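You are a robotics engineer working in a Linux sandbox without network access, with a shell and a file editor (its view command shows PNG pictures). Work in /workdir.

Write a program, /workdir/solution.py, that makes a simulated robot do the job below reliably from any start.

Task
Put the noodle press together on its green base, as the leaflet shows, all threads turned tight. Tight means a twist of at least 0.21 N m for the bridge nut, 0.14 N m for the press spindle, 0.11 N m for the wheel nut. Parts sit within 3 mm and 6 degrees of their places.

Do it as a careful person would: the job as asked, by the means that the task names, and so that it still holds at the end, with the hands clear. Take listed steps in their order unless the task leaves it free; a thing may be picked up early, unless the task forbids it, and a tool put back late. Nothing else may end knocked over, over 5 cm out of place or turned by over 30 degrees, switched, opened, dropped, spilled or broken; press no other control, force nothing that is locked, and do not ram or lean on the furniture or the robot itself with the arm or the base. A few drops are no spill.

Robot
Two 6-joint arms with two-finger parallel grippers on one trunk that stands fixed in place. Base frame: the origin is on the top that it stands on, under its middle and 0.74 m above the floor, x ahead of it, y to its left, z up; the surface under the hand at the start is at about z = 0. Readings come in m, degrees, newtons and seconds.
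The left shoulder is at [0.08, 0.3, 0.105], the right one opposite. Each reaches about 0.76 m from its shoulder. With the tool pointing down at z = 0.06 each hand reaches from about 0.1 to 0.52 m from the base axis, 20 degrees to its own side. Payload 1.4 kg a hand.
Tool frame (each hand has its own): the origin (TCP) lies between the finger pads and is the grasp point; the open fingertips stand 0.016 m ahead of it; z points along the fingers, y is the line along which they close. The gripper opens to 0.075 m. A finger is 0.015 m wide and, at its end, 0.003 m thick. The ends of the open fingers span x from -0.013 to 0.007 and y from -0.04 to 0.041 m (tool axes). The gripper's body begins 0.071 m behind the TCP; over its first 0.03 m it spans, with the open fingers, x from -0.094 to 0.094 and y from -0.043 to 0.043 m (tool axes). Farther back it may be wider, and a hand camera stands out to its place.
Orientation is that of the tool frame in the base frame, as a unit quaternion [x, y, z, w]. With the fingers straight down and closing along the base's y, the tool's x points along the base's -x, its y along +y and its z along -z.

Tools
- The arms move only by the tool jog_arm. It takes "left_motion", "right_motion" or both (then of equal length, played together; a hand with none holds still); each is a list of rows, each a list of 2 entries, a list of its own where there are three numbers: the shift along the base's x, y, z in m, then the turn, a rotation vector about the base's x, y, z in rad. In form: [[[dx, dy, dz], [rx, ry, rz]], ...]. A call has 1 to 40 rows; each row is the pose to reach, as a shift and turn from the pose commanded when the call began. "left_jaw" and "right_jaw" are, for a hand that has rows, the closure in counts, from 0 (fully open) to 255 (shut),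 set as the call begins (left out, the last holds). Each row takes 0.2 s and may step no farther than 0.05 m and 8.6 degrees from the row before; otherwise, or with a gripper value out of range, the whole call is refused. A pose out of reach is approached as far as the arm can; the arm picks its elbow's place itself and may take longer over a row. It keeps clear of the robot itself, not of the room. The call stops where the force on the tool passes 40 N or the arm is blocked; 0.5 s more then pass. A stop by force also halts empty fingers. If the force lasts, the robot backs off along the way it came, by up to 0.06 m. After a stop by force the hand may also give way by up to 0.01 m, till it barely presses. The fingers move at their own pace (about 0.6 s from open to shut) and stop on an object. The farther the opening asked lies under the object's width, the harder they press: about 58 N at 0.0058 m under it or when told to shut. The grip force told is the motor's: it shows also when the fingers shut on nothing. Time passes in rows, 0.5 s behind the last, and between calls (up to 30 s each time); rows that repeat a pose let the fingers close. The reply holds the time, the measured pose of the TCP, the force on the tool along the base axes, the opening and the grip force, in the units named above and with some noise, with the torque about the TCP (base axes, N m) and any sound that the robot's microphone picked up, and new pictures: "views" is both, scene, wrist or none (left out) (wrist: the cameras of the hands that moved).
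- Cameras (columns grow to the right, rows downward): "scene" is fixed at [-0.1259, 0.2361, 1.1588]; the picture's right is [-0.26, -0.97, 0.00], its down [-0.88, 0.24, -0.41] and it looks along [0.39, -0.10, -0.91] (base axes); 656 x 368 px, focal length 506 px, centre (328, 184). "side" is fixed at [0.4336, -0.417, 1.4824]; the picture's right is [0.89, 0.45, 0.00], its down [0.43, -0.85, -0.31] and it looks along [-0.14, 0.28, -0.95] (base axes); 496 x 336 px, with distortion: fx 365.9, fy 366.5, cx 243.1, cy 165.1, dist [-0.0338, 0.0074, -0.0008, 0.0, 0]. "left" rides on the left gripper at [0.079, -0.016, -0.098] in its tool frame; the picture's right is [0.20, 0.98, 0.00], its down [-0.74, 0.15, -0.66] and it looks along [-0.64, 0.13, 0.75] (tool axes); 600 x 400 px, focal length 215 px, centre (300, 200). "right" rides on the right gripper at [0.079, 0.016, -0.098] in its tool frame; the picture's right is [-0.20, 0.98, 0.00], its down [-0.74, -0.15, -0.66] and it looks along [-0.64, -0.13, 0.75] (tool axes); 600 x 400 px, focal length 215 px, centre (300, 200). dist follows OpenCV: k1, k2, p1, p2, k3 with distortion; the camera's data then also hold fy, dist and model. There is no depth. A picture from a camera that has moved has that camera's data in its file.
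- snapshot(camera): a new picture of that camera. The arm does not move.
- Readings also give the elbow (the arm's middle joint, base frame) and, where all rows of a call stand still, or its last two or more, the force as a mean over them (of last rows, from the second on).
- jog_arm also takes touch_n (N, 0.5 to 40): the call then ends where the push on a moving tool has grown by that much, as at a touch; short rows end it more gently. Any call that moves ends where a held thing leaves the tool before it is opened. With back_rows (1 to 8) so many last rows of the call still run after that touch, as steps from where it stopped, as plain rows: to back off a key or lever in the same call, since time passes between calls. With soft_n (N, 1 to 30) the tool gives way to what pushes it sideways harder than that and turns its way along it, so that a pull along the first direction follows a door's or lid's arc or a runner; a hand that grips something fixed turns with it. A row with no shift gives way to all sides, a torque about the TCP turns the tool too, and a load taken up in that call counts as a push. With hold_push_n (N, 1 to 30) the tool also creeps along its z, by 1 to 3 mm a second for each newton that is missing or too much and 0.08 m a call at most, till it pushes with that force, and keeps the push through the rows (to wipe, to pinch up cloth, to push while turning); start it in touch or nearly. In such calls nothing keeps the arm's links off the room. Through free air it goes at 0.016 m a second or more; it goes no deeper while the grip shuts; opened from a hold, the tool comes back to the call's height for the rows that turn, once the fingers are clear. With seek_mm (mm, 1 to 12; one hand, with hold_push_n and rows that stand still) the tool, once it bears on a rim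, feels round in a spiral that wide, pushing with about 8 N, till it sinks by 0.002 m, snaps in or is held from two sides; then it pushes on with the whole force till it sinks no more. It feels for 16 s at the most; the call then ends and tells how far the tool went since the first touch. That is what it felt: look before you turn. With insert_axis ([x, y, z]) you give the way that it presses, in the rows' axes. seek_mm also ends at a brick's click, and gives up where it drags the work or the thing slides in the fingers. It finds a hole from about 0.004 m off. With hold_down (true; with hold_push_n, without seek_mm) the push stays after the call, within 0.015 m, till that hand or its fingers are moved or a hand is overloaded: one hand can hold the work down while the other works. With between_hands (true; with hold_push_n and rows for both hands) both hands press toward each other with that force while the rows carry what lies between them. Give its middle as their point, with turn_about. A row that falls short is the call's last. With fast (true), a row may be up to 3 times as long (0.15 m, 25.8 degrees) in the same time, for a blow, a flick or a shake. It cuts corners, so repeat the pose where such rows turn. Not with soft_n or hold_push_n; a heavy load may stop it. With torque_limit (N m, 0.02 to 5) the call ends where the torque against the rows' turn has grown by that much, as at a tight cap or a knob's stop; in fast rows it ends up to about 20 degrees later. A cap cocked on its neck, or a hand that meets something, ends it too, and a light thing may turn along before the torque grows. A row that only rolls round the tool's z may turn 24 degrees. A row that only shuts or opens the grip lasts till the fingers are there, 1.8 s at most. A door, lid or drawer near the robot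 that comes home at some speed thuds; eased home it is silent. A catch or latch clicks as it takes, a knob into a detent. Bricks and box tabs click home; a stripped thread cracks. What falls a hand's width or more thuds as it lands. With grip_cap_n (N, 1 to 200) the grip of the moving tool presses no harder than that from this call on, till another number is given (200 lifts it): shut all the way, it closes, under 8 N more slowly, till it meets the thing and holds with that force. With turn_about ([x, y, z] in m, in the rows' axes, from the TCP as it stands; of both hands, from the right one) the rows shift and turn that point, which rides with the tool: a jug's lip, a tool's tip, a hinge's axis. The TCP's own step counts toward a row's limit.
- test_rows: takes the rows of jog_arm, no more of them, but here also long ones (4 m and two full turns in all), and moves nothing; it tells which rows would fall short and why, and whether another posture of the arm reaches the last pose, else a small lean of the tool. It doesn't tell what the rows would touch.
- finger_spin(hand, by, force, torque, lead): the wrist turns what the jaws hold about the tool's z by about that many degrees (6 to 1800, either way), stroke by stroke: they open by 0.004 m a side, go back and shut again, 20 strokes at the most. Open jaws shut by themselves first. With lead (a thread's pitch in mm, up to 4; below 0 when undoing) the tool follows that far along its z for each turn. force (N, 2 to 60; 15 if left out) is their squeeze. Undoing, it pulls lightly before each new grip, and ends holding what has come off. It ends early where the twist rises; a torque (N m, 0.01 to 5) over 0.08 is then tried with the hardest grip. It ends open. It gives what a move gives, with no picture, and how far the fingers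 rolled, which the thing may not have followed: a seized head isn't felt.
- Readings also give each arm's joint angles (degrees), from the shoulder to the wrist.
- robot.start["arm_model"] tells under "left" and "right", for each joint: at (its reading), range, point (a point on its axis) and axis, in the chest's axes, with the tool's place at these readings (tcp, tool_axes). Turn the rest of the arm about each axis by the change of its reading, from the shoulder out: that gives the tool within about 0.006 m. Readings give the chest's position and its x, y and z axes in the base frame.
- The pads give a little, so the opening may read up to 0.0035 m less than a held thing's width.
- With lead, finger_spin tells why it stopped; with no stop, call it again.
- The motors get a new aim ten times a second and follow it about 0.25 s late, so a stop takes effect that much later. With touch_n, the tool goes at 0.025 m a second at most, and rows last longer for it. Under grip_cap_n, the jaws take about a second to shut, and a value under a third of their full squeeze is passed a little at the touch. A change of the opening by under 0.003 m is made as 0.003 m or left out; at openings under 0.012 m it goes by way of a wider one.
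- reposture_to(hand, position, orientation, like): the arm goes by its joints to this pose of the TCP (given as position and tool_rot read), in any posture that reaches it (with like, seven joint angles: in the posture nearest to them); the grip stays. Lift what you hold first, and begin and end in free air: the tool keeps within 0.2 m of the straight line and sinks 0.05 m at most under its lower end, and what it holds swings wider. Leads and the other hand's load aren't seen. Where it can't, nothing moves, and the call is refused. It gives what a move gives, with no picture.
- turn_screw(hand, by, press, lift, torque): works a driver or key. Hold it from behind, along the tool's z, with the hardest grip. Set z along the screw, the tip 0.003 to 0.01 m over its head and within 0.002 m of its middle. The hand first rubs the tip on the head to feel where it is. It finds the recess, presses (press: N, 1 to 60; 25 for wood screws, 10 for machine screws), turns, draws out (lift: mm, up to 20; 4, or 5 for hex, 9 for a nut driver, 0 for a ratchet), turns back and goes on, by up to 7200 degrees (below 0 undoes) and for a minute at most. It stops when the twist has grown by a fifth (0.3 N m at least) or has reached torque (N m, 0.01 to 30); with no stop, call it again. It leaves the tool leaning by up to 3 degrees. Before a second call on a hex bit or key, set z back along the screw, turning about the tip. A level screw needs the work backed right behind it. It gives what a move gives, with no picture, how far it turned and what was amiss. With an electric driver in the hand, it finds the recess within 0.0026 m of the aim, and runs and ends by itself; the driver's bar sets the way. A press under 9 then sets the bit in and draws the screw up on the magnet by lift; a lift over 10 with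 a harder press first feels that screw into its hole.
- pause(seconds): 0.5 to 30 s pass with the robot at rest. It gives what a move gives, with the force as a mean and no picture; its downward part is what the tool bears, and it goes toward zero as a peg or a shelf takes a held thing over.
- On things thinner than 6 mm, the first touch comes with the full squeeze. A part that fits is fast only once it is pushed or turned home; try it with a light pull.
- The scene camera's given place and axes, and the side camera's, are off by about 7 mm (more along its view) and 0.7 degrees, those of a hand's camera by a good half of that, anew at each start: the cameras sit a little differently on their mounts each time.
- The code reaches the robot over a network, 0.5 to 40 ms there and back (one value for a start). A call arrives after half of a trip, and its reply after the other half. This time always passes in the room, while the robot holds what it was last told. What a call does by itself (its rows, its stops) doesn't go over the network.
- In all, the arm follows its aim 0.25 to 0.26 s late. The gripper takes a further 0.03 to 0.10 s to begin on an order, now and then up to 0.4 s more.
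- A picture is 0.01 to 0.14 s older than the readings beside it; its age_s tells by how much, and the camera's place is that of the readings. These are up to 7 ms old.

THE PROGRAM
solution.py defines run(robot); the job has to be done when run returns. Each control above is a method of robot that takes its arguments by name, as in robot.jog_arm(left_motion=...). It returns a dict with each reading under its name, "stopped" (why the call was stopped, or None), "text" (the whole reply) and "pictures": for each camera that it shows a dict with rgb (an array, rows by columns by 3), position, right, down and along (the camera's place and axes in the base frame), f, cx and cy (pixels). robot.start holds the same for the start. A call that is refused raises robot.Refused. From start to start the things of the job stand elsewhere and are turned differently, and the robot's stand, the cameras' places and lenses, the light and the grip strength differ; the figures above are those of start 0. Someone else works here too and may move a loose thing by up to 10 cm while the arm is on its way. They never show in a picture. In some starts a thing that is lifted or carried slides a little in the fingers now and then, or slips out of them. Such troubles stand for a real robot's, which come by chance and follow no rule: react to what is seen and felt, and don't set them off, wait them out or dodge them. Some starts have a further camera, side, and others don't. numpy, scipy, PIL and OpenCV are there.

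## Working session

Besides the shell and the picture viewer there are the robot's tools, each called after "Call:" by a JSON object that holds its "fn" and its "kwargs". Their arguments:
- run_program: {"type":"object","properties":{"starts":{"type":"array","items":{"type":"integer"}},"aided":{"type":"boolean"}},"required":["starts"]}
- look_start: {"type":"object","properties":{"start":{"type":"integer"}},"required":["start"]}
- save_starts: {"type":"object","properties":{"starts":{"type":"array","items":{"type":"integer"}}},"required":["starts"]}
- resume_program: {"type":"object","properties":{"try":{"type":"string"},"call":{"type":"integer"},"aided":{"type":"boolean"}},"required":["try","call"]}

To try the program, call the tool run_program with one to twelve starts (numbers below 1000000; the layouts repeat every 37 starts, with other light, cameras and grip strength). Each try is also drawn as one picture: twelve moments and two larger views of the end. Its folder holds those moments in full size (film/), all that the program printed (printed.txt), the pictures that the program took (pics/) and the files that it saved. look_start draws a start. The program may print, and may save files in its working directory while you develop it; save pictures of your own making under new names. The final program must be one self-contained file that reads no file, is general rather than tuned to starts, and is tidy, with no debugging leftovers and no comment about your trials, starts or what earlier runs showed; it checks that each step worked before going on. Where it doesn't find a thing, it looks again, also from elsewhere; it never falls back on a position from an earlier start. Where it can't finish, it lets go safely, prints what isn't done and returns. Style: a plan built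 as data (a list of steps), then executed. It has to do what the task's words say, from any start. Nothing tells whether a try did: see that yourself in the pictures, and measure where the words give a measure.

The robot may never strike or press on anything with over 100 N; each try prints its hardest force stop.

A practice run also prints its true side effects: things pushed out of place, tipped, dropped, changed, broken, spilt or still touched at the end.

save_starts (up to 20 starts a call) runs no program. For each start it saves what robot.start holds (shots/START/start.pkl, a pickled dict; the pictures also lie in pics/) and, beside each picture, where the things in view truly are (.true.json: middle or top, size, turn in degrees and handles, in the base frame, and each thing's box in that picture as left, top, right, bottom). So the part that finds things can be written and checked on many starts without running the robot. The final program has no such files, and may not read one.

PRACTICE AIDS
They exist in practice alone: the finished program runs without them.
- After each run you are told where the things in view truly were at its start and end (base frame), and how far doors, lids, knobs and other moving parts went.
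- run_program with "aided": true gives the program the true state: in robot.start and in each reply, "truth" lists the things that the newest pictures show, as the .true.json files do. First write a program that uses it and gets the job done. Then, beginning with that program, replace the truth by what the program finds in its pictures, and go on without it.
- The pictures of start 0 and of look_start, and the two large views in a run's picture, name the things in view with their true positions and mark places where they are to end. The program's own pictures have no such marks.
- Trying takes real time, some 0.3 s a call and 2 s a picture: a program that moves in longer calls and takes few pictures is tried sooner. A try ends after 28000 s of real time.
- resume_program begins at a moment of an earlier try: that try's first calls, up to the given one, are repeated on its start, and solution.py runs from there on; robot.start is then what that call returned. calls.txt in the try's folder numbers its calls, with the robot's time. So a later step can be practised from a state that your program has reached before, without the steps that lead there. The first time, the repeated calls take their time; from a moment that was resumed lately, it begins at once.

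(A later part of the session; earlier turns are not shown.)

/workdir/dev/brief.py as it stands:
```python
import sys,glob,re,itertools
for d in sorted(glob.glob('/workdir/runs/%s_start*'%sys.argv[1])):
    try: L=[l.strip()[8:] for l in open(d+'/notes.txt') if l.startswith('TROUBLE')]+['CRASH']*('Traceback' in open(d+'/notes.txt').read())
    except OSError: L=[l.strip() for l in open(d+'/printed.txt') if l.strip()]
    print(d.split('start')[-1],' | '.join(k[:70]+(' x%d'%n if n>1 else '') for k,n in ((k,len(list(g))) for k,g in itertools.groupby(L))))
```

Call:
{"fn": "run_program", "kwargs": {"starts": [185,186,187,188,189,190,191,192,193,203,204,205]}}

```text
start 185: the program ran to its end; ended at 2311 s after 946 calls; force stops 0; side effects: none; picture: runs/059_start185/film.png
truly, at the start (base frame, m): drip pan middle [0.304, 0.275, 0.009], turned 25.0 degrees; noodle sieve middle [0.206, 0.447, 0.013], turned -155.0 degrees; barrel yoke middle [0.443, 0.292, 0.008], turned -87.0 degrees; noodle die middle [0.074, -0.165, 0.007], turned -35.0 degrees; dough barrel middle [0.33, -0.222, 0.03], turned 107.0 degrees; wooden plunger middle [0.403, -0.358, 0.04], turned -112.0 degrees; thrust pad middle [0.479, 0.019, 0.009], turned -75.0 degrees; press bridge middle [0.562, 0.441, 0.012], turned 86.0 degrees; short pillar middle [0.238, 0.049, 0.028], turned 26.0 degrees; tall pillar middle [0.404, -0.146, 0.05], turned -67.0 degrees; short pillar middle [0.192, 0.15, 0.028], turned -34.0 degrees; tall pillar middle [0.488, -0.184, 0.05], turned -98.0 degrees; hand wheel middle [0.453, 0.463, 0.006], turned -85.0 degrees; bridge nut middle [0.562, -0.225, 0.01], turned 114.0 degrees; bridge nut middle [0.302, -0.34, 0.01], turned -99.0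 degrees; press spindle middle [0.614, -0.33, 0.013], turned -3.0 degrees
truly, at the end (base frame, m): drip pan middle [0.361, 0.051, 0.027], turned -14.0 degrees; noodle sieve middle [0.36, 0.05, 0.034], turned 135.0 degrees; barrel yoke middle [0.36, 0.05, 0.081], turned -90.0 degrees; noodle die middle [0.361, 0.05, 0.09], turned 85.0 degrees; dough barrel middle [0.362, 0.05, 0.116], turned 157.0 degrees; wooden plunger middle [0.363, 0.05, 0.126], turned -76.0 degrees; thrust pad middle [0.363, 0.049, 0.167], turned -33.0 degrees; press bridge middle [0.36, 0.05, 0.195], turned 90.0 degrees; short pillar middle [0.36, 0.132, 0.045], turned 16.0 degrees; tall pillar middle [0.36, 0.132, 0.133], turned -57.0 degrees; short pillar middle [0.36, -0.032, 0.045], turned -65.0 degrees; tall pillar middle [0.36, -0.032, 0.133], turned -68.0 degrees; hand wheel middle [0.36, 0.05, 0.231], turned -109.0 degrees; bridge nut middle [0.36, 0.132, 0.207], turned -153.0 degrees; bridge nut middle [0.36, -0.032, 0.207], turned -20.0 degrees; press spindle middle [0.36, 0.05, 0.211], turned -41.0 degrees
drip pan: it isn't where it was
hand wheel: it slipped out of the fingers

start 186: the program ran to its end; ended at 2353 s after 953 calls; force stops 0; side effects: none; picture: runs/059_start186/film.png
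truly, at the start (base frame, m): drip pan middle [0.155, 0.016, 0.009], turned 103.0 degrees; noodle sieve middle [0.332, 0.026, 0.013], turned 1.0 degrees; barrel yoke middle [0.311, 0.166, 0.008], turned 176.0 degrees; noodle die middle [0.218, -0.339, 0.007], turned -172.0 degrees; dough barrel middle [0.179, -0.153, 0.03], turned 72.0 degrees; wooden plunger middle [0.398, -0.624, 0.04], turned 86.0 degrees; thrust pad middle [0.474, -0.571, 0.009], turned 92.0 degrees; press bridge middle [0.554, 0.165, 0.012], turned 2.0 degrees; short pillar middle [0.516, -0.277, 0.028], turned -69.0 degrees; tall pillar middle [0.465, -0.223, 0.05], turned -72.0 degrees; short pillar middle [0.511, -0.123, 0.028], turned -124.0 degrees; tall pillar middle [0.351, -0.307, 0.05], turned -75.0 degrees; hand wheel middle [0.336, 0.37, 0.006], turned 153.0 degrees; bridge nut middle [0.352, -0.516, 0.01], turned 26.0 degrees; bridge nut middle [0.222, -0.403, 0.01], turned -14.0 degrees; press spindle middle [0.367, -0.379, 0.013], turned 111.0 degrees
truly, at the end (base frame, m): drip pan middle [0.359, -0.15, 0.027], turned 68.0 degrees; noodle sieve middle [0.36, -0.15, 0.034], turned -20.0 degrees; barrel yoke middle [0.361, -0.151, 0.081], turned 90.0 degrees; noodle die middle [0.361, -0.151, 0.09], turned -176.0 degrees; dough barrel middle [0.36, -0.151, 0.116], turned 71.0 degrees; wooden plunger middle [0.36, -0.15, 0.126], turned 139.0 degrees; thrust pad middle [0.359, -0.15, 0.167], turned 134.0 degrees; press bridge middle [0.36, -0.149, 0.195], turned -90.0 degrees; short pillar middle [0.36, -0.232, 0.045], turned -89.0 degrees; tall pillar middle [0.36, -0.067, 0.133], turned -113.0 degrees; short pillar middle [0.361, -0.068, 0.045], turned -104.0 degrees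; tall pillar middle [0.36, -0.232, 0.133], turned -64.0 degrees; hand wheel middle [0.36, -0.149, 0.231], turned 91.0 degrees; bridge nut middle [0.36, -0.232, 0.207], turned 112.0 degrees; bridge nut middle [0.36, -0.068, 0.207], turned 122.0 degrees; press spindle middle [0.36, -0.149, 0.212], turned -98.0 degrees
noodle die: it isn't where it was
press bridge: the arm was stopped on its way
hand wheel: it isn't where it was

start 187: the program ran to its end; ended at 2240 s after 908 calls; force stops 0; side effects: none; picture: runs/059_start187/film.png
truly, at the start (base frame, m): drip pan middle [0.142, 0.469, 0.009], turned -127.0 degrees; noodle sieve middle [0.545, 0.664, 0.013], turned 168.0 degrees; barrel yoke middle [0.395, 0.49, 0.008], turned -61.0 degrees; noodle die middle [0.11, 0.167, 0.007], turned 7.0 degrees; dough barrel middle [0.098, 0.005, 0.03], turned 176.0 degrees; wooden plunger middle [0.464, -0.179, 0.04], turned -6.0 degrees; thrust pad middle [0.426, 0.004, 0.009], turned -48.0 degrees; press bridge middle [0.577, 0.487, 0.012], turned -61.0 degrees; short pillar middle [0.255, 0.373, 0.028], turned -107.0 degrees; tall pillar middle [0.375, 0.075, 0.05], turned -127.0 degrees; short pillar middle [0.192, 0.201, 0.028], turned -6.0 degrees; tall pillar middle [0.379, -0.006, 0.05], turned -91.0 degrees; hand wheel middle [0.339, 0.701, 0.006], turned 0.0 degrees; bridge nut middle [0.473, 0.219, 0.01], turned 73.0 degrees; bridge nut middle [0.428, -0.306, 0.01], turned 56.0 degrees; press spindle middle [0.478, 0.121, 0.013], turned 72.0 degrees
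truly, at the end (base frame, m): drip pan middle [0.358, 0.249, 0.027], turned -134.0 degrees; noodle sieve middle [0.357, 0.249, 0.034], turned 96.0 degrees; barrel yoke middle [0.36, 0.25, 0.081], turned -90.0 degrees; noodle die middle [0.36, 0.251, 0.09], turned 26.0 degrees; dough barrel middle [0.36, 0.251, 0.116], turned -25.0 degrees; wooden plunger middle [0.359, 0.251, 0.126], turned 30.0 degrees; thrust pad middle [0.359, 0.25, 0.167], turned -16.0 degrees; press bridge middle [0.359, 0.25, 0.195], turned -90.0 degrees; short pillar middle [0.36, 0.332, 0.045], turned -144.0 degrees; tall pillar middle [0.361, 0.332, 0.133], turned -106.0 degrees; short pillar middle [0.36, 0.168, 0.045], turned -25.0 degrees; tall pillar middle [0.359, 0.168, 0.133], turned -71.0 degrees; hand wheel middle [0.359, 0.25, 0.231], turned -45.0 degrees; bridge nut middle [0.36, 0.332, 0.207], turned 57.0 degrees; bridge nut middle [0.359, 0.168, 0.207], turned 138.0 degrees; press spindle middle [0.359, 0.25, 0.212], turned -155.0 degrees
short pillar: it slipped out of the fingers
thrust pad: it isn't where it was
hand wheel: it isn't where it was
hand wheel: it isn't where it was

start 188: the program ran to its end; ended at 2452 s after 1027 calls; force stops 0; side effects: none; picture: runs/059_start188/film.png
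truly, at the start (base frame, m): drip pan middle [0.164, 0.414, 0.009], turned 7.0 degrees; noodle sieve middle [0.2, 0.666, 0.013], turned 20.0 degrees; barrel yoke middle [0.364, 0.481, 0.008], turned -87.0 degrees; noodle die middle [0.138, 0.154, 0.007], turned 158.0 degrees; dough barrel middle [0.098, -0.064, 0.03], turned -70.0 degrees; wooden plunger middle [0.614, -0.148, 0.04], turned 41.0 degrees; thrust pad middle [0.274, -0.128, 0.009], turned 84.0 degrees; press bridge middle [0.498, 0.526, 0.012], turned 97.0 degrees; short pillar middle [0.236, -0.065, 0.028], turned -7.0 degrees; tall pillar middle [0.34, 0.072, 0.05], turned -87.0 degrees; short pillar middle [0.109, -0.166, 0.028], turned 101.0 degrees; tall pillar middle [0.483, 0.089, 0.05], turned -93.0 degrees; hand wheel middle [0.459, 0.738, 0.006], turned -140.0 degrees; bridge nut middle [0.225, 0.133, 0.01], turned 115.0 degrees; bridge nut middle [0.338, -0.146, 0.01], turned -64.0 degrees; press spindle middle [0.391, 0.067, 0.013], turned 76.0 degrees
truly, at the end (base frame, m): drip pan middle [0.36, 0.25, 0.027], turned 2.0 degrees; noodle sieve middle [0.36, 0.25, 0.034], turned -78.0 degrees; barrel yoke middle [0.36, 0.251, 0.081], turned -90.0 degrees; noodle die middle [0.36, 0.25, 0.09], turned -90.0 degrees; dough barrel middle [0.36, 0.249, 0.116], turned 59.0 degrees; wooden plunger middle [0.36, 0.249, 0.126], turned 68.0 degrees; thrust pad middle [0.36, 0.25, 0.167], turned 123.0 degrees; press bridge middle [0.359, 0.249, 0.195], turned 90.0 degrees; short pillar middle [0.361, 0.332, 0.045], turned 63.0 degrees; tall pillar middle [0.36, 0.332, 0.133], turned -49.0 degrees; short pillar middle [0.36, 0.168, 0.045], turned -162.0 degrees; tall pillar middle [0.36,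 0.167, 0.133], turned -113.0 degrees; hand wheel middle [0.359, 0.249, 0.231], turned -168.0 degrees; bridge nut middle [0.36, 0.332, 0.207], turned -133.0 degrees; bridge nut middle [0.36, 0.168, 0.207], turned 19.0 degrees; press spindle middle [0.359, 0.249, 0.212], turned -121.0 degrees
short pillar: it can't be set down as it is held
barrel yoke: it isn't where it was
noodle die: it slipped out of the fingers

start 189: the program ran to its end; ended at 2137 s after 842 calls; force stops 0; side effects: none; picture: runs/059_start189/film.png
truly, at the start (base frame, m): drip pan middle [0.179, -0.045, 0.009], turned -95.0 degrees; noodle sieve middle [0.154, 0.465, 0.013], turned -11.0 degrees; barrel yoke middle [0.395, 0.247, 0.008], turned -17.0 degrees; noodle die middle [0.201, 0.091, 0.007], turned -37.0 degrees; dough barrel middle [0.326, -0.196, 0.03], turned 130.0 degrees; wooden plunger middle [0.249, -0.386, 0.04], turned 163.0 degrees; thrust pad middle [0.236, -0.202, 0.009], turned 137.0 degrees; press bridge middle [0.253, 0.35, 0.012], turned 173.0 degrees; short pillar middle [0.503, -0.171, 0.028], turned 101.0 degrees; tall pillar middle [0.403, -0.092, 0.05], turned -94.0 degrees; short pillar middle [0.413, -0.465, 0.028], turned -79.0 degrees; tall pillar middle [0.49, -0.101, 0.05], turned -122.0 degrees; hand wheel middle [0.48, 0.408, 0.006], turned 100.0 degrees; bridge nut middle [0.304, -0.111, 0.01], turned 82.0 degrees; bridge nut middle [0.54, -0.402, 0.01], turned -176.0 degrees; press spindle middle [0.153, -0.173, 0.013], turned 173.0 degrees
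truly, at the end (base frame, m): drip pan middle [0.36, 0.051, 0.027], turned -62.0 degrees; noodle sieve middle [0.359, 0.051, 0.034], turned -89.0 degrees; barrel yoke middle [0.361, 0.05, 0.081], turned -90.0 degrees; noodle die middle [0.36, 0.05, 0.09], turned -36.0 degrees; dough barrel middle [0.359, 0.051, 0.116], turned 180.0 degrees; wooden plunger middle [0.36, 0.05, 0.126], turned -86.0 degrees; thrust pad middle [0.36, 0.05, 0.167], turned 158.0 degrees; press bridge middle [0.36, 0.05, 0.195], turned 90.0 degrees; short pillar middle [0.36, 0.132, 0.045], turned 113.0 degrees; tall pillar middle [0.36, 0.133, 0.133], turned -94.0 degrees; short pillar middle [0.36, -0.032, 0.045], turned 2.0 degrees; tall pillar middle [0.36, -0.032, 0.133], turned -111.0 degrees; hand wheel middle [0.36, 0.05, 0.231], turned 58.0 degrees; bridge nut middle [0.36, 0.132, 0.207], turned 137.0 degrees; bridge nut middle [0.36, -0.032, 0.207], turned -83.0 degrees; press spindle middle [0.36, 0.05, 0.212], turned -73.0 degrees

start 190: the program ran to its end; ended at 2265 s after 928 calls; force stops 0; side effects: none; picture: runs/059_start190/film.png
truly, at the start (base frame, m): drip pan middle [0.182, 0.074, 0.009], turned 171.0 degrees; noodle sieve middle [0.216, 0.27, 0.013], turned 26.0 degrees; barrel yoke middle [0.383, 0.203, 0.008], turned -109.0 degrees; noodle die middle [0.358, -0.222, 0.007], turned 88.0 degrees; dough barrel middle [0.151, -0.554, 0.03], turned -56.0 degrees; wooden plunger middle [0.247, -0.438, 0.04], turned -41.0 degrees; thrust pad middle [0.449, -0.551, 0.009], turned 163.0 degrees; press bridge middle [0.522, 0.256, 0.012], turned -114.0 degrees; short pillar middle [0.275, -0.53, 0.028], turned 81.0 degrees; tall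 pillar middle [0.506, -0.193, 0.05], turned -102.0 degrees; short pillar middle [0.214, -0.277, 0.028], turned -107.0 degrees; tall pillar middle [0.353, -0.34, 0.05], turned -104.0 degrees; hand wheel middle [0.391, 0.467, 0.006], turned 1.0 degrees; bridge nut middle [0.539, -0.465, 0.01], turned 21.0 degrees; bridge nut middle [0.496, -0.271, 0.01], turned -26.0 degrees; press spindle middle [0.17, -0.061, 0.013], turned -163.0 degrees
truly, at the end (base frame, m): drip pan middle [0.361, -0.05, 0.027], turned 128.0 degrees; noodle sieve middle [0.361, -0.051, 0.034], turned 13.0 degrees; barrel yoke middle [0.36, -0.049, 0.081], turned -90.0 degrees; noodle die middle [0.36, -0.049, 0.09], turned 137.0 degrees; dough barrel middle [0.36, -0.05, 0.116], turned 24.0 degrees; wooden plunger middle [0.36, -0.049, 0.126], turned 68.0 degrees; thrust pad middle [0.36, -0.05, 0.167], turned -136.0 degrees; press bridge middle [0.36, -0.05, 0.195], turned -90.0 degrees; short pillar middle [0.36, -0.131, 0.045], turned 140.0 degrees; tall pillar middle [0.36, 0.033, 0.133], turned -72.0 degrees; short pillar middle [0.361, 0.032, 0.045], turned -78.0 degrees; tall pillar middle [0.361, -0.132, 0.133], turned -64.0 degrees; hand wheel middle [0.359, -0.05, 0.231], turned -41.0 degrees; bridge nut middle [0.36, -0.132, 0.207], turned 99.0 degrees; bridge nut middle [0.36, 0.032, 0.207], turned 62.0 degrees; press spindle middle [0.36, -0.05, 0.212], turned -175.0 degrees
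noodle sieve: it isn't where it was
noodle sieve: it isn't where it was
short pillar: it can't be set down as it is held

start 191: the program ran to its end; ended at 2481 s after 1049 calls; force stops 0; side effects: none; picture: runs/059_start191/film.png
truly, at the start (base frame, m): drip pan middle [0.124, 0.109, 0.009], turned -103.0 degrees; noodle sieve middle [0.287, 0.17, 0.013], turned 137.0 degrees; barrel yoke middle [0.463, 0.268, 0.008], turned 96.0 degrees; noodle die middle [0.238, -0.053, 0.007], turned 14.0 degrees; dough barrel middle [0.258, -0.368, 0.03], turned 145.0 degrees; wooden plunger middle [0.219, -0.214, 0.04], turned 0.0 degrees; thrust pad middle [0.294, -0.525, 0.009], turned -170.0 degrees; press bridge middle [0.613, 0.295, 0.012], turned -129.0 degrees; short pillar middle [0.53, -0.02, 0.028], turned -154.0 degrees; tall pillar middle [0.468, -0.218, 0.05], turned -84.0 degrees; short pillar middle [0.172, -0.111, 0.028], turned 82.0 degrees; tall pillar middle [0.405, -0.303, 0.05], turned -126.0 degrees; hand wheel middle [0.292, 0.506, 0.006], turned 169.0 degrees; bridge nut middle [0.344, -0.462, 0.01], turned -144.0 degrees; bridge nut middle [0.35, -0.266, 0.01], turned 103.0 degrees; press spindle middle [0.467, -0.508, 0.013], turned -170.0 degrees
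truly, at the end (base frame, m): drip pan middle [0.359, -0.05, 0.027], turned -129.0 degrees; noodle sieve middle [0.358, -0.05, 0.034], turned 121.0 degrees; barrel yoke middle [0.361, -0.05, 0.081], turned 90.0 degrees; noodle die middle [0.36, -0.05, 0.09], turned -36.0 degrees; dough barrel middle [0.359, -0.051, 0.116], turned -4.0 degrees; wooden plunger middle [0.36, -0.05, 0.126], turned 29.0 degrees; thrust pad middle [0.359, -0.051, 0.167], turned -108.0 degrees; press bridge middle [0.36, -0.051, 0.195], turned 90.0 degrees; short pillar middle [0.36, 0.031, 0.045], turned -135.0 degrees; tall pillar middle [0.36, 0.033, 0.133], turned -44.0 degrees; short pillar middle [0.36, -0.132, 0.045], turned 101.0 degrees; tall pillar middle [0.36, -0.132, 0.133], turned -96.0 degrees; hand wheel middle [0.359, -0.051, 0.231], turned 128.0 degrees; bridge nut middle [0.36, -0.132, 0.207], turned -50.0 degrees; bridge nut middle [0.36, 0.032, 0.207], turned 155.0 degrees; press spindle middle [0.36, -0.05, 0.212], turned -55.0 degrees
barrel yoke: it isn't where it was
dough barrel: it slipped out of the fingers
thrust pad: it slipped out of the fingers
press bridge: the arm was stopped on its way
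hand wheel: it isn't where it was

start 192: the program ran to its end; ended at 2192 s after 905 calls; force stops 0; side effects: none; picture: runs/059_start192/film.png
truly, at the start (base frame, m): drip pan middle [0.22, 0.437, 0.009], turned 101.0 degrees; noodle sieve middle [0.152, 0.594, 0.013], turned 126.0 degrees; barrel yoke middle [0.441, 0.496, 0.008], turned -91.0 degrees; noodle die middle [0.076, 0.137, 0.007], turned 163.0 degrees; dough barrel middle [0.206, 0.307, 0.03], turned -74.0 degrees; wooden plunger middle [0.205, 0.158, 0.04], turned 16.0 degrees; thrust pad middle [0.627, -0.18, 0.009], turned 1.0 degrees; press bridge middle [0.542, 0.467, 0.012], turned 87.0 degrees; short pillar middle [0.315, 0.103, 0.028], turned -79.0 degrees; tall pillar middle [0.479, 0.052, 0.05], turned -103.0 degrees; short pillar middle [0.543, 0.144, 0.028], turned 36.0 degrees; tall pillar middle [0.343, 0.023, 0.05], turned -125.0 degrees; hand wheel middle [0.354, 0.685, 0.006], turned -117.0 degrees; bridge nut middle [0.354, -0.066, 0.01], turned 177.0 degrees; bridge nut middle [0.285, 0.002, 0.01], turned 140.0 degrees; press spindle middle [0.265, -0.118, 0.013], turned -112.0 degrees
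truly, at the end (base frame, m): drip pan middle [0.361, 0.25, 0.027], turned 158.0 degrees; noodle sieve middle [0.361, 0.249, 0.034], turned 18.0 degrees; barrel yoke middle [0.361, 0.25, 0.081], turned -90.0 degrees; noodle die middle [0.36, 0.25, 0.09], turned -137.0 degrees; dough barrel middle [0.36, 0.25, 0.116], turned -112.0 degrees; wooden plunger middle [0.361, 0.25, 0.126], turned 26.0 degrees; thrust pad middle [0.36, 0.25, 0.167], turned 38.0 degrees; press bridge middle [0.36, 0.25, 0.195], turned 90.0 degrees; short pillar middle [0.36, 0.333, 0.045], turned -9.0 degrees; tall pillar middle [0.36, 0.333, 0.133], turned -63.0 degrees; short pillar middle [0.36, 0.168, 0.045], turned 77.0 degrees; tall pillar middle [0.36, 0.168, 0.133], turned -104.0 degrees; hand wheel middle [0.359, 0.249, 0.231], turned -145.0 degrees; bridge nut middle [0.36, 0.168, 0.207], turned -118.0 degrees; bridge nut middle [0.36, 0.332, 0.207], turned -119.0 degrees; press spindle middle [0.36, 0.25, 0.212], turned -86.0 degrees
drip pan: it slipped out of the fingers
press spindle: it doesn't go in

start 193: the program ran to its end; ended at 2346 s after 949 calls; force stops 0; side effects: none; picture: runs/059_start193/film.png
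truly, at the start (base frame, m): drip pan middle [0.206, 0.36, 0.009], turned 120.0 degrees; noodle sieve middle [0.186, 0.521, 0.013], turned -39.0 degrees; barrel yoke middle [0.354, 0.405, 0.008], turned -98.0 degrees; noodle die middle [0.364, -0.058, 0.007], turned -83.0 degrees; dough barrel middle [0.321, -0.382, 0.03], turned -176.0 degrees; wooden plunger middle [0.277, -0.055, 0.04], turned 100.0 degrees; thrust pad middle [0.55, -0.041, 0.009], turned -14.0 degrees; press bridge middle [0.513, 0.302, 0.012], turned -90.0 degrees; short pillar middle [0.259, -0.238, 0.028], turned 8.0 degrees; tall pillar middle [0.471, 0.045, 0.05], turned -93.0 degrees; short pillar middle [0.437, -0.325, 0.028], turned -119.0 degrees; tall pillar middle [0.505, -0.014, 0.05], turned -81.0 degrees; hand wheel middle [0.354, 0.579, 0.006], turned 169.0 degrees; bridge nut middle [0.516, 0.064, 0.01], turned 105.0 degrees; bridge nut middle [0.623, -0.123, 0.01], turned 163.0 degrees; press spindle middle [0.429, -0.237, 0.013], turned 4.0 degrees
truly, at the end (base frame, m): drip pan middle [0.36, 0.15, 0.027], turned -29.0 degrees; noodle sieve middle [0.359, 0.151, 0.034], turned -138.0 degrees; barrel yoke middle [0.36, 0.15, 0.081], turned -90.0 degrees; noodle die middle [0.36, 0.151, 0.09], turned -43.0 degrees; dough barrel middle [0.36, 0.151, 0.116], turned -137.0 degrees; wooden plunger middle [0.36, 0.151, 0.126], turned 127.0 degrees; thrust pad middle [0.36, 0.151, 0.167], turned -62.0 degrees; press bridge middle [0.359, 0.149, 0.195], turned -90.0 degrees; short pillar middle [0.36, 0.232, 0.045], turned 60.0 degrees; tall pillar middle [0.36, 0.232, 0.133], turned -13.0 degrees; short pillar middle [0.36, 0.068, 0.045], turned -68.0 degrees; tall pillar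 middle [0.36, 0.067, 0.133], turned -111.0 degrees; hand wheel middle [0.359, 0.149, 0.231], turned 123.0 degrees; bridge nut middle [0.36, 0.232, 0.207], turned -158.0 degrees; bridge nut middle [0.36, 0.068, 0.207], turned -129.0 degrees; press spindle middle [0.359, 0.149, 0.212], turned 176.0 degrees
hand wheel: it doesn't go in

start 203: the program ran to its end; ended at 2275 s after 915 calls; force stops 0; side effects: none; picture: runs/059_start203/film.png
truly, at the start (base frame, m): drip pan middle [0.181, 0.214, 0.009], turned -9.0 degrees; noodle sieve middle [0.194, 0.362, 0.013], turned 116.0 degrees; barrel yoke middle [0.366, 0.21, 0.008], turned -76.0 degrees; noodle die middle [0.391, -0.245, 0.007], turned 79.0 degrees; dough barrel middle [0.328, -0.565, 0.03], turned 139.0 degrees; wooden plunger middle [0.228, -0.508, 0.04], turned 104.0 degrees; thrust pad middle [0.288, -0.203, 0.009], turned 148.0 degrees; press bridge middle [0.506, 0.173, 0.012], turned -86.0 degrees; short pillar middle [0.53, 0.035, 0.028], turned 154.0 degrees; tall pillar middle [0.52, -0.122, 0.05], turned -78.0 degrees; short pillar middle [0.418, -0.311, 0.028], turned 129.0 degrees; tall pillar middle [0.531, -0.203, 0.05], turned -55.0 degrees; hand wheel middle [0.572, 0.392, 0.006], turned -109.0 degrees; bridge nut middle [0.247, 0.047, 0.01], turned -53.0 degrees; bridge nut middle [0.577, -0.435, 0.01], turned 174.0 degrees; press spindle middle [0.324, -0.358, 0.013], turned 139.0 degrees
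truly, at the end (base frame, m): drip pan middle [0.36, -0.051, 0.027], turned 27.0 degrees; noodle sieve middle [0.359, -0.05, 0.034], turned 92.0 degrees; barrel yoke middle [0.361, -0.05, 0.081], turned -90.0 degrees; noodle die middle [0.361, -0.05, 0.09], turned 87.0 degrees; dough barrel middle [0.361, -0.051, 0.116], turned -153.0 degrees; wooden plunger middle [0.361, -0.051, 0.126], turned 179.0 degrees; thrust pad middle [0.36, -0.051, 0.167], turned 140.0 degrees; press bridge middle [0.359, -0.049, 0.195], turned -90.0 degrees; short pillar middle [0.36, 0.031, 0.045], turned 143.0 degrees; tall pillar middle [0.36, 0.033, 0.133], turned -67.0 degrees; short pillar middle [0.36, -0.132, 0.045], turned 159.0 degrees; tall pillar middle [0.359, -0.132, 0.133], turned -42.0 degrees; hand wheel middle [0.359, -0.049, 0.231], turned -136.0 degrees; bridge nut middle [0.36, 0.032, 0.207], turned -2.0 degrees; bridge nut middle [0.36, -0.132, 0.207], turned -133.0 degrees; press spindle middle [0.359, -0.049, 0.212], turned -87.0 degrees
barrel yoke: it doesn't go in

start 204: the program ran to its end; ended at 2397 s after 1025 calls; force stops 0; side effects: none; picture: runs/059_start204/film.png
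truly, at the start (base frame, m): drip pan middle [0.146, 0.082, 0.009], turned -125.0 degrees; noodle sieve middle [0.196, 0.272, 0.013], turned 176.0 degrees; barrel yoke middle [0.441, 0.072, 0.008], turned -153.0 degrees; noodle die middle [0.168, -0.588, 0.007], turned -128.0 degrees; dough barrel middle [0.175, -0.112, 0.03], turned 54.0 degrees; wooden plunger middle [0.376, -0.357, 0.04], turned 100.0 degrees; thrust pad middle [0.238, -0.325, 0.009], turned 161.0 degrees; press bridge middle [0.624, 0.204, 0.012], turned -100.0 degrees; short pillar middle [0.495, -0.157, 0.028], turned 86.0 degrees; tall pillar middle [0.469, -0.233, 0.05], turned -67.0 degrees; short pillar middle [0.281, -0.477, 0.028], turned -104.0 degrees; tall pillar middle [0.362, -0.301, 0.05], turned -101.0 degrees; hand wheel middle [0.42, 0.275, 0.006], turned -30.0 degrees; bridge nut middle [0.498, -0.343, 0.01], turned 69.0 degrees; bridge nut middle [0.296, -0.354, 0.01], turned -55.0 degrees; press spindle middle [0.546, -0.617, 0.013], turned -21.0 degrees
truly, at the end (base frame, m): drip pan middle [0.36, -0.149, 0.027], turned -168.0 degrees; noodle sieve middle [0.361, -0.15, 0.034], turned 50.0 degrees; barrel yoke middle [0.361, -0.151, 0.081], turned -90.0 degrees; noodle die middle [0.36, -0.151, 0.09], turned -47.0 degrees; dough barrel middle [0.36, -0.15, 0.116], turned 23.0 degrees; wooden plunger middle [0.361, -0.149, 0.126], turned -178.0 degrees; thrust pad middle [0.36, -0.15, 0.167], turned -139.0 degrees; press bridge middle [0.36, -0.151, 0.195], turned -90.0 degrees; short pillar middle [0.361, -0.069, 0.045], turned 116.0 degrees; tall pillar middle [0.36, -0.067, 0.133], turned -99.0 degrees; short pillar middle [0.36, -0.232, 0.045], turned -44.0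 degrees; tall pillar middle [0.36, -0.232, 0.133], turned -98.0 degrees; hand wheel middle [0.36, -0.151, 0.231], turned -57.0 degrees; bridge nut middle [0.36, -0.232, 0.207], turned 127.0 degrees; bridge nut middle [0.36, -0.068, 0.207], turned 42.0 degrees; press spindle middle [0.36, -0.151, 0.212], turned -127.0 degrees
wheel nut: it slipped out of the fingers

start 205: the program ran to its end; ended at 2125 s after 865 calls; force stops 0; side effects: none; picture: runs/059_start205/film.png
truly, at the start (base frame, m): drip pan middle [0.227, 0.283, 0.009], turned -33.0 degrees; noodle sieve middle [0.235, 0.509, 0.013], turned -18.0 degrees; barrel yoke middle [0.391, 0.289, 0.008], turned -88.0 degrees; noodle die middle [0.177, -0.013, 0.007], turned -87.0 degrees; dough barrel middle [0.28, -0.109, 0.03], turned -98.0 degrees; wooden plunger middle [0.365, -0.151, 0.04], turned 77.0 degrees; thrust pad middle [0.134, -0.201, 0.009], turned -148.0 degrees; press bridge middle [0.497, 0.268, 0.012], turned 71.0 degrees; short pillar middle [0.508, 0.077, 0.028], turned -72.0 degrees; tall pillar middle [0.435, -0.108, 0.05], turned -96.0 degrees; short pillar middle [0.241, -0.039, 0.028], turned 175.0 degrees; tall pillar middle [0.525, -0.143, 0.05], turned -93.0 degrees; hand wheel middle [0.474, 0.531, 0.006], turned -165.0 degrees; bridge nut middle [0.277, -0.276, 0.01], turned -25.0 degrees; bridge nut middle [0.269, -0.217, 0.01], turned -125.0 degrees; press spindle middle [0.344, -0.453, 0.013], turned -173.0 degrees
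truly, at the end (base frame, m): drip pan middle [0.361, 0.05, 0.027], turned -37.0 degrees; noodle sieve middle [0.361, 0.049, 0.034], turned -104.0 degrees; barrel yoke middle [0.36, 0.049, 0.081], turned -90.0 degrees; noodle die middle [0.36, 0.05, 0.09], turned -85.0 degrees; dough barrel middle [0.36, 0.051, 0.116], turned -67.0 degrees; wooden plunger middle [0.36, 0.05, 0.126], turned 75.0 degrees; thrust pad middle [0.36, 0.05, 0.167], turned -48.0 degrees; press bridge middle [0.36, 0.05, 0.195], turned 90.0 degrees; short pillar middle [0.361, 0.132, 0.045], turned -101.0 degrees; tall pillar middle [0.36, 0.132, 0.133], turned -114.0 degrees; short pillar middle [0.36, -0.032, 0.045], turned -164.0 degrees; tall pillar middle [0.36, -0.031, 0.133], turned -73.0 degrees; hand wheel middle [0.36, 0.051, 0.231], turned -173.0 degrees; bridge nut middle [0.36, -0.032, 0.207], turned 24.0 degrees; bridge nut middle [0.36, 0.132, 0.207], turned -40.0 degrees; press spindle middle [0.36, 0.05, 0.212], turned -41.0 degrees
wheel nut: it doesn't sit in its place
```

```bash
cd /workdir; cmp solution.py dev/lib.py && echo same; python dev/brief.py 059; cat dev/ends.py; python dev/ends.py 059; ls runs/059_start185 runs/059_start185/film; du -sh runs
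```

```text
same
185 drip pan: it isn't where it was | hand wheel: it slipped out of the fingers
186 noodle die: it isn't where it was | press bridge: the arm was stopped on its way | hand wheel: it isn't where it was
187 short pillar: it slipped out of the fingers | thrust pad: it isn't where it was | hand wheel: it isn't where it was x2
188 short pillar: it can't be set down as it is held | barrel yoke: it isn't where it was | noodle die: it slipped out of the fingers
189 
190 noodle sieve: it isn't where it was x2 | short pillar: it can't be set down as it is held
191 barrel yoke: it isn't where it was | dough barrel: it slipped out of the fingers | thrust pad: it slipped out of the fingers | press bridge: the arm was stopped on its way | hand wheel: it isn't where it was
192 drip pan: it slipped out of the fingers | press spindle: it doesn't go in
193 hand wheel: it doesn't go in
203 barrel yoke: it doesn't go in
204 wheel nut: it slipped out of the fingers
205 wheel nut: it doesn't sit in its place
# ends.py NNN : the last wrist pictures of each try, cropped round the red wheel
import sys,glob,cv2,numpy as np
ims=[]
for d in sorted(glob.glob(f'/workdir/runs/{sys.argv[1]}_start*')):
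    if len(sys.argv)>2 and d.split('start')[1] not in sys.argv[2:]: continue
    F=sorted(glob.glob(d+'/pics/*.png'),key=lambda f:int(f.split('/')[-1].split('_')[0]))[-2:];best=None
    for f in F:
        im=cv2.imread(f);b,g,r=[im[...,i].astype(int) for i in range(3)];m=np.uint8((r>1.9*g)&(r>1.9*b)&(r>50))
        n,lab,st,c=cv2.connectedComponentsWithStats(cv2.dilate(m,np.ones((9,9))))
        if n>1:
            i=1+st[1:,4].argmax();cx,cy=c[i]
            if best is None or st[i,4]<best[0]: best=st[i,4],im,cx,cy
    if best is None: continue
    _,im,cx,cy=best;x=int(np.clip(cx-120,0,360));y=int(np.clip(cy-60,0,160))
    o=cv2.resize(im[y:y+240,x:x+240],(320,320),interpolation=cv2.INTER_CUBIC);cv2.putText(o,d.split('start')[1],(4,18),0,.7,(0,255,255),2);ims.append(o)
while len(ims)%4: ims.append(0*ims[0])
cv2.imwrite('/workdir/v/a.png',np.vstack([np.hstack(ims[i:i+4]) for i in range(0,len(ims),4)]))
runs/059_start185:
calls.txt
film
film.png
pics
printed.txt
solution.py

runs/059_start185/film:
00_0s.png
01_53s.png
02_130s.png
03_239s.png
04_371s.png
05_567s.png
06_823s.png
07_1017s.png
08_1259s.png
09_1578s.png
10_1954s.png
11_2311s.png
2.2G	runs
```

View /workdir/v/a.png

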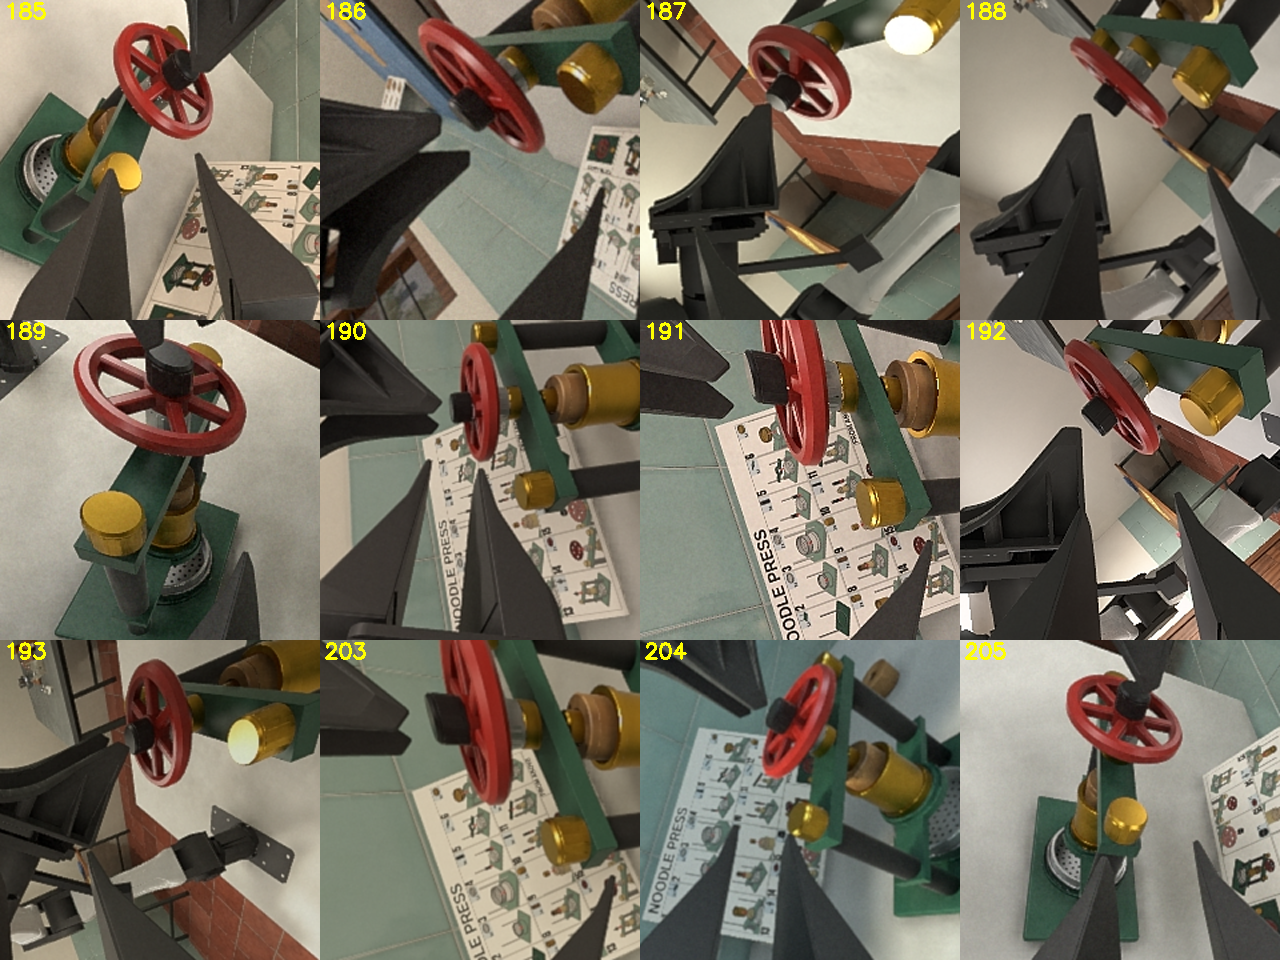

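```bash
cd /workdir; head -5 runs/059_start185/calls.txt | cut -c1-250; grep -n "jaw" runs/059_start185/calls.txt | head -3 | cut -c1-250; ls runs/059_start185/pics | wc -l; grep -a "centred\|PLACED" runs/056_start1{57,58,59}/notes.txt | cut -d: -f2- | cut -c1-120 | head -40
```

```text
1 3.0 s jog_arm
2 6.0 s jog_arm
3 8.5 s jog_arm
4 11.5 s jog_arm
5 12.2 s jog_arm
536
66 centred [1.2 0.8 2.6] [-0.  -0.2  3.1] [-3.5 -2.   0. ]
PLACED drip pan [ 0.2 -0.3 -0.1] []
99 centred [ 0.4 -0.6  0.3] [ 0.  -0.1  1. ] [ 0.7 -0.2 -0.2]
PLACED noodle sieve [-0.4 -0.2 -0. ] []
PLACED short pillar [ 0.4 -0.6 -0.1] []
PLACED short pillar [ 0.6  0.4 -0. ] []
198 centred [-0.8 -0.2  0.1] [-0.2  0.1  0.1] [-2.1  1.4 -2.4]
PLACED barrel yoke [-0.3 -0.2  0. ] []
229 centred [-0.1  0.1  1.2] [-0.1  0.1  1.2] [-0.1  0.5  4.4]
PLACED noodle die [-0.   0.1 -0.1] []
262 centred [-0.9  0.3 -0.2] [-0.   0.4  0.1] [-1.1 -1.3 -2.7]
PLACED dough barrel [-0.1  0.5  0.1] []
290 centred [0.7 0.7 0.6] [0.2 0.6 0.8] [ 0.6  0.5 -0.3]
301 centred [0.9 0.7 0.8] [-0.3 -0.   0.8] [ 0.2 -0.5 -0.5]
PLACED wooden plunger [0.1 0.1 0.6] []
337 centred [ 1.8 -0.5  0.7] [-0.2  1.4  1.6] [ 0.7 -2.1  0.4]
PLACED thrust pad [-0.4  0.7  0.3] []
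PLACED tall pillar [ 0.1 -0.2  0.1] []
PLACED tall pillar [0.4 0.1 0.6] []
427 centred [-0.5 -0.1  0.7] [-0.3  0.2  1.2] [ 0.2  0.1 -2.1]
PLACED press bridge [-0.3 -0.1  0.1] []
PLACED bridge nut [ 0.2 -0.2  0. ] []
PLACED bridge nut [-0.1  0.6 -0.2] []
PLACED press spindle [-1.5  0.1 -0.1] []
PLACED hand wheel [-1.7 -1.1  0.1] []
PLACED wheel nut [-0.1 -0.9  0.2] []
70 centred [ 0.8 -0.7  3.1] [0.3 0.3 3.7] [ 0.6 -0.3  0.5]
PLACED drip pan [ 1.2 -0.2  0.5] []
104 centred [ 0.2 -0.3  0.1] [ 0.2 -0.3  0.1] [ 1.  -1.8  0.8]
PLACED noodle sieve [ 0.2 -0.1  0.4] []
PLACED short pillar [ 0.3 -0.5 -0.1] []
PLACED short pillar [0.7 0.7 0.3] []
231 centred [-1.7 -0.7  1. ] [-0.1  0.4  1. ] [-1.   1.9 -0.8]
PLACED barrel yoke [ 0.1 -0.5  0.7] []
270 centred [1.3 1.  2.7] [0.8 0.6 3.9] [1.3 1.5 1.6]
PLACED noodle die [0.8 0.  0.7] []
309 centred [0.3 1.2 0.3] [ 0.4 -0.3  1.6] [ 0.5  0.1 -1.9]
PLACED dough barrel [-0.   0.8  0.2] []
340 centred [-0.9  0.4 -0.2] [-0.3 -0.2 -0.2] [-0.6  1.5  0.1]
354 centred [0.2 1.2 0.8] [-0.3  0.2  1.1] [ 0.2 -0.1 -0.7]
```

View /workdir/runs/059_start185/film.png

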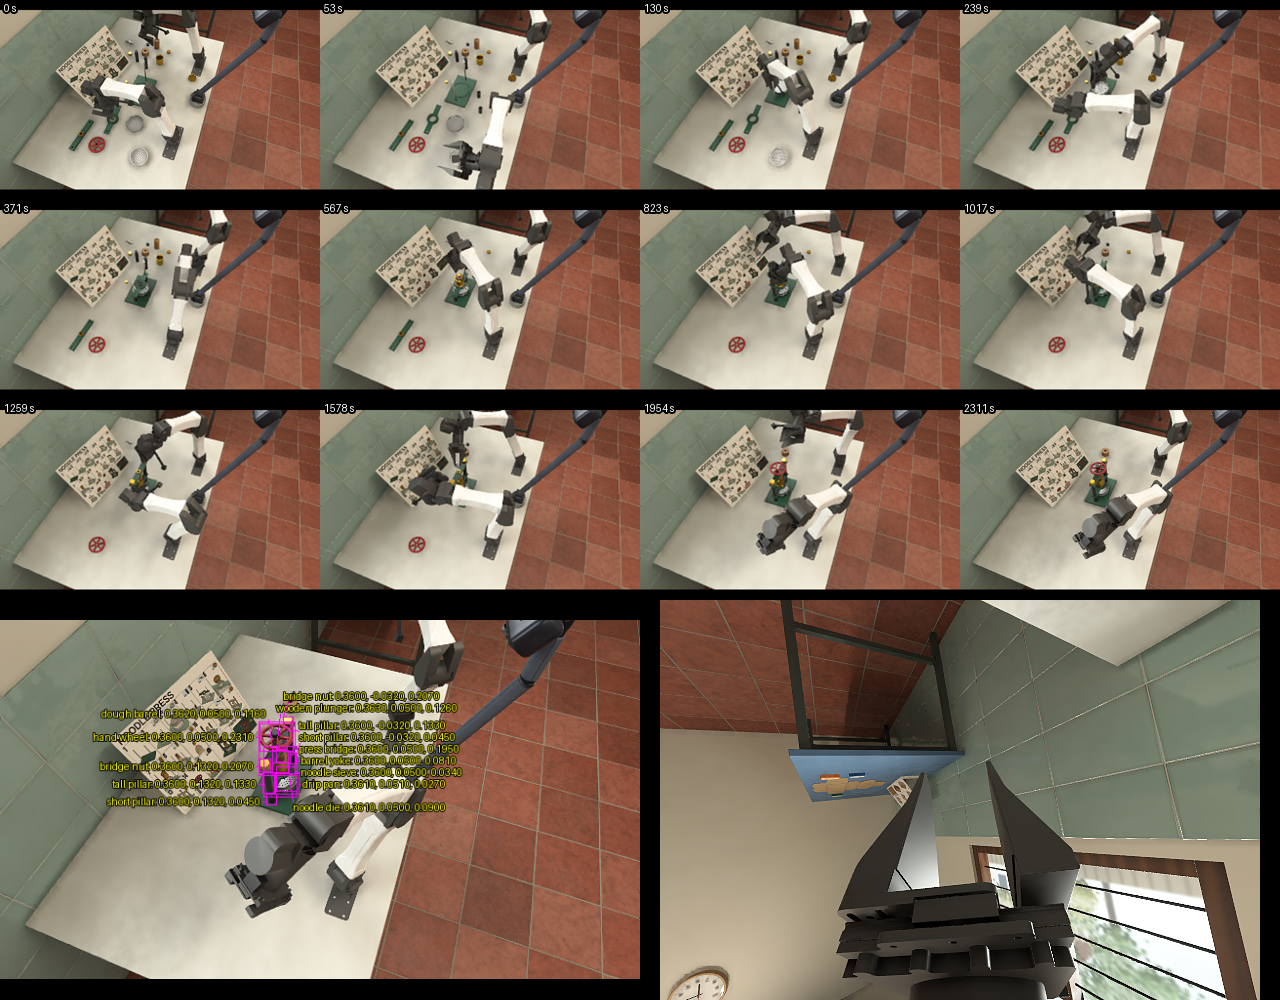

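```bash
cd /workdir; ls runs/059_start185/pics | grep png | sort -n | sed -n '60,150p' | tr '\n' ' '; python - <<'E'
import glob,cv2,numpy as np,os
F=sorted(glob.glob('/workdir/runs/059_start185/pics/*.png'),key=lambda f:int(os.path.basename(f).split('_')[0]))
F=F[70:166:2]
ims=[]
for f in F:
    o=cv2.resize(cv2.imread(f),(180,120),interpolation=cv2.INTER_AREA);cv2.putText(o,os.path.basename(f)[:-4],(2,12),0,.45,(0,255,255),1);ims.append(o)
cv2.imwrite('/workdir/v/a.png',np.vstack([np.hstack(ims[i:i+8]) for i in range(0,len(ims),8)]))
E
```

```text
183_left.png 183_right.png 185_left.png 185_right.png 196_left.png 196_right.png 200_left.png 200_right.png 206_left.png 208_left.png 212_left.png 216_left.png 216_right.png 218_left.png 218_right.png 221_left.png 221_right.png 226_left.png 226_right.png 227_left.png 227_right.png 232_left.png 232_right.png 243_left.png 245_left.png 249_left.png 254_left.png 254_right.png 256_left.png 256_right.png 266_left.png 266_right.png 268_left.png 268_right.png 269_left.png 269_right.png 280_left.png 280_right.png 285_right.png 287_right.png 294_right.png 297_left.png 297_right.png 299_left.png 299_right.png 306_left.png 306_right.png 312_left.png 312_right.png 317_right.png 319_right.png 324_right.png 328_left.png 328_right.png 330_left.png 330_right.png 340_left.png 340_right.png 341_left.png 341_right.png 347_left.png 347_right.png 352_left.png 354_left.png 359_left.png 362_left.png 362_right.png 364_left.png 364_right.png 369_left.png 369_right.png 375_left.png 375_right.png 381_left.png 383_left.png 391_left.png 394_left.png 394_right.png 396_left.png 396_right.png 407_left.png 407_right.png 411_left.png 411_right.png 416_right.png 418_right.png 423_right.png 426_left.png 426_right.png 428_left.png 428_right.png 
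```

View /workdir/v/a.png

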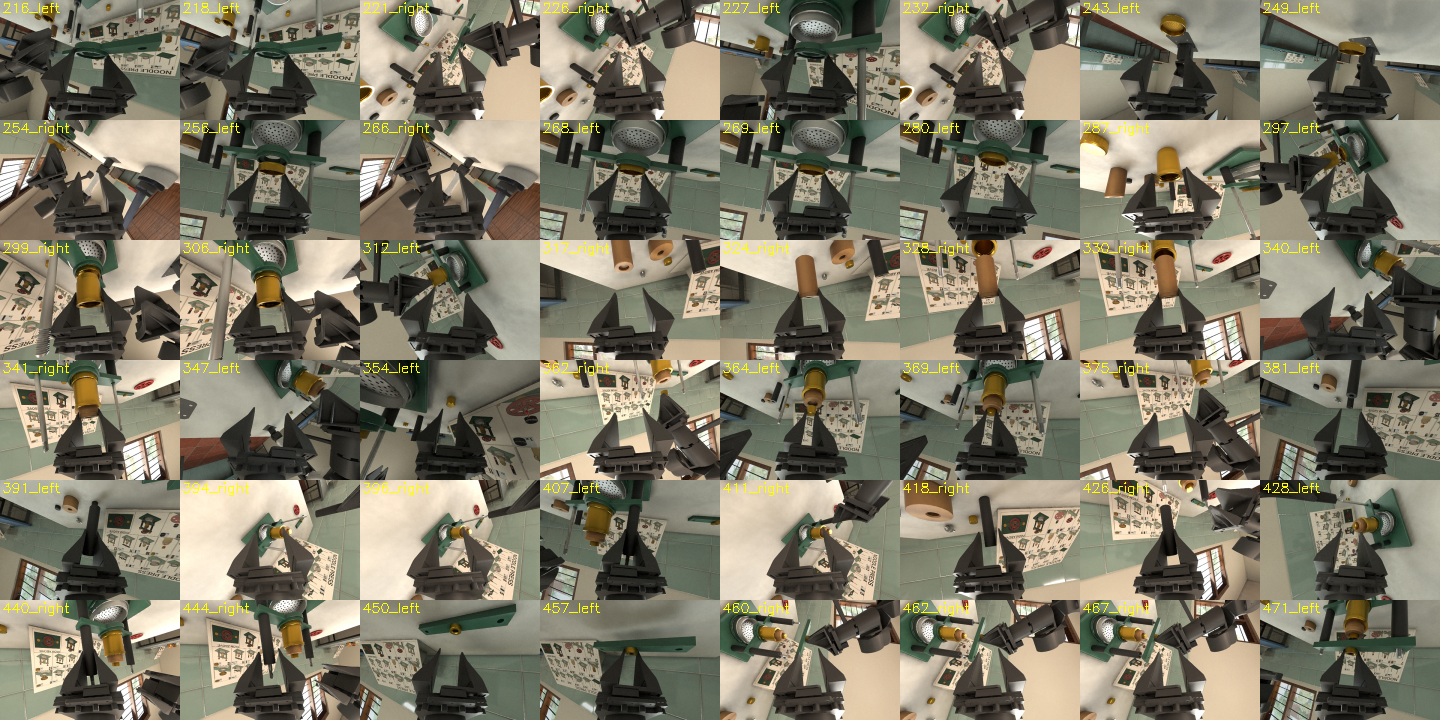

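```bash
cd /workdir; cp solution.py dev/good059.py; printf 'def run(robot):\n    pass\n' > solution.py; ls runs/059_start187/pics | grep png | sort -n | sed -n '14,64p' | tr '\n' ' '; ls runs/059_start185/pics | grep left.png | sort -n | sed -n '85,140p' | tr '\n' ' '
```

```text
035_left.png 040_left.png 043_left.png 047_scene.png 048_side.png 053_left.png 056_left.png 060_left.png 065_left.png 065_right.png 068_left.png 068_right.png 074_left.png 074_right.png 087_left.png 087_right.png 093_left.png 096_left.png 104_left.png 110_left.png 110_right.png 112_left.png 112_right.png 117_left.png 117_right.png 118_scene.png 119_side.png 132_left.png 132_right.png 133_left.png 133_right.png 145_left.png 145_right.png 153_left.png 155_left.png 162_left.png 164_left.png 167_left.png 171_left.png 173_left.png 178_left.png 182_left.png 182_right.png 185_left.png 185_right.png 196_left.png 196_right.png 197_scene.png 198_side.png 199_left.png 199_right.png 472_left.png 479_left.png 494_left.png 496_left.png 503_left.png 508_left.png 510_left.png 519_left.png 523_left.png 525_left.png 532_left.png 540_left.png 546_left.png 554_left.png 623_left.png 642_left.png 644_left.png 649_left.png 655_left.png 661_left.png 725_left.png 750_left.png 754_left.png 762_left.png 783_left.png 786_left.png 797_left.png 798_left.png 804_left.png 811_left.png 865_left.png 871_left.png 873_left.png 880_left.png 884_left.png 886_left.png 905_left.png 920_left.png 922_left.png 928_left.png 930_left.png 936_left.png 942_left.png 1010_left.png 
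```

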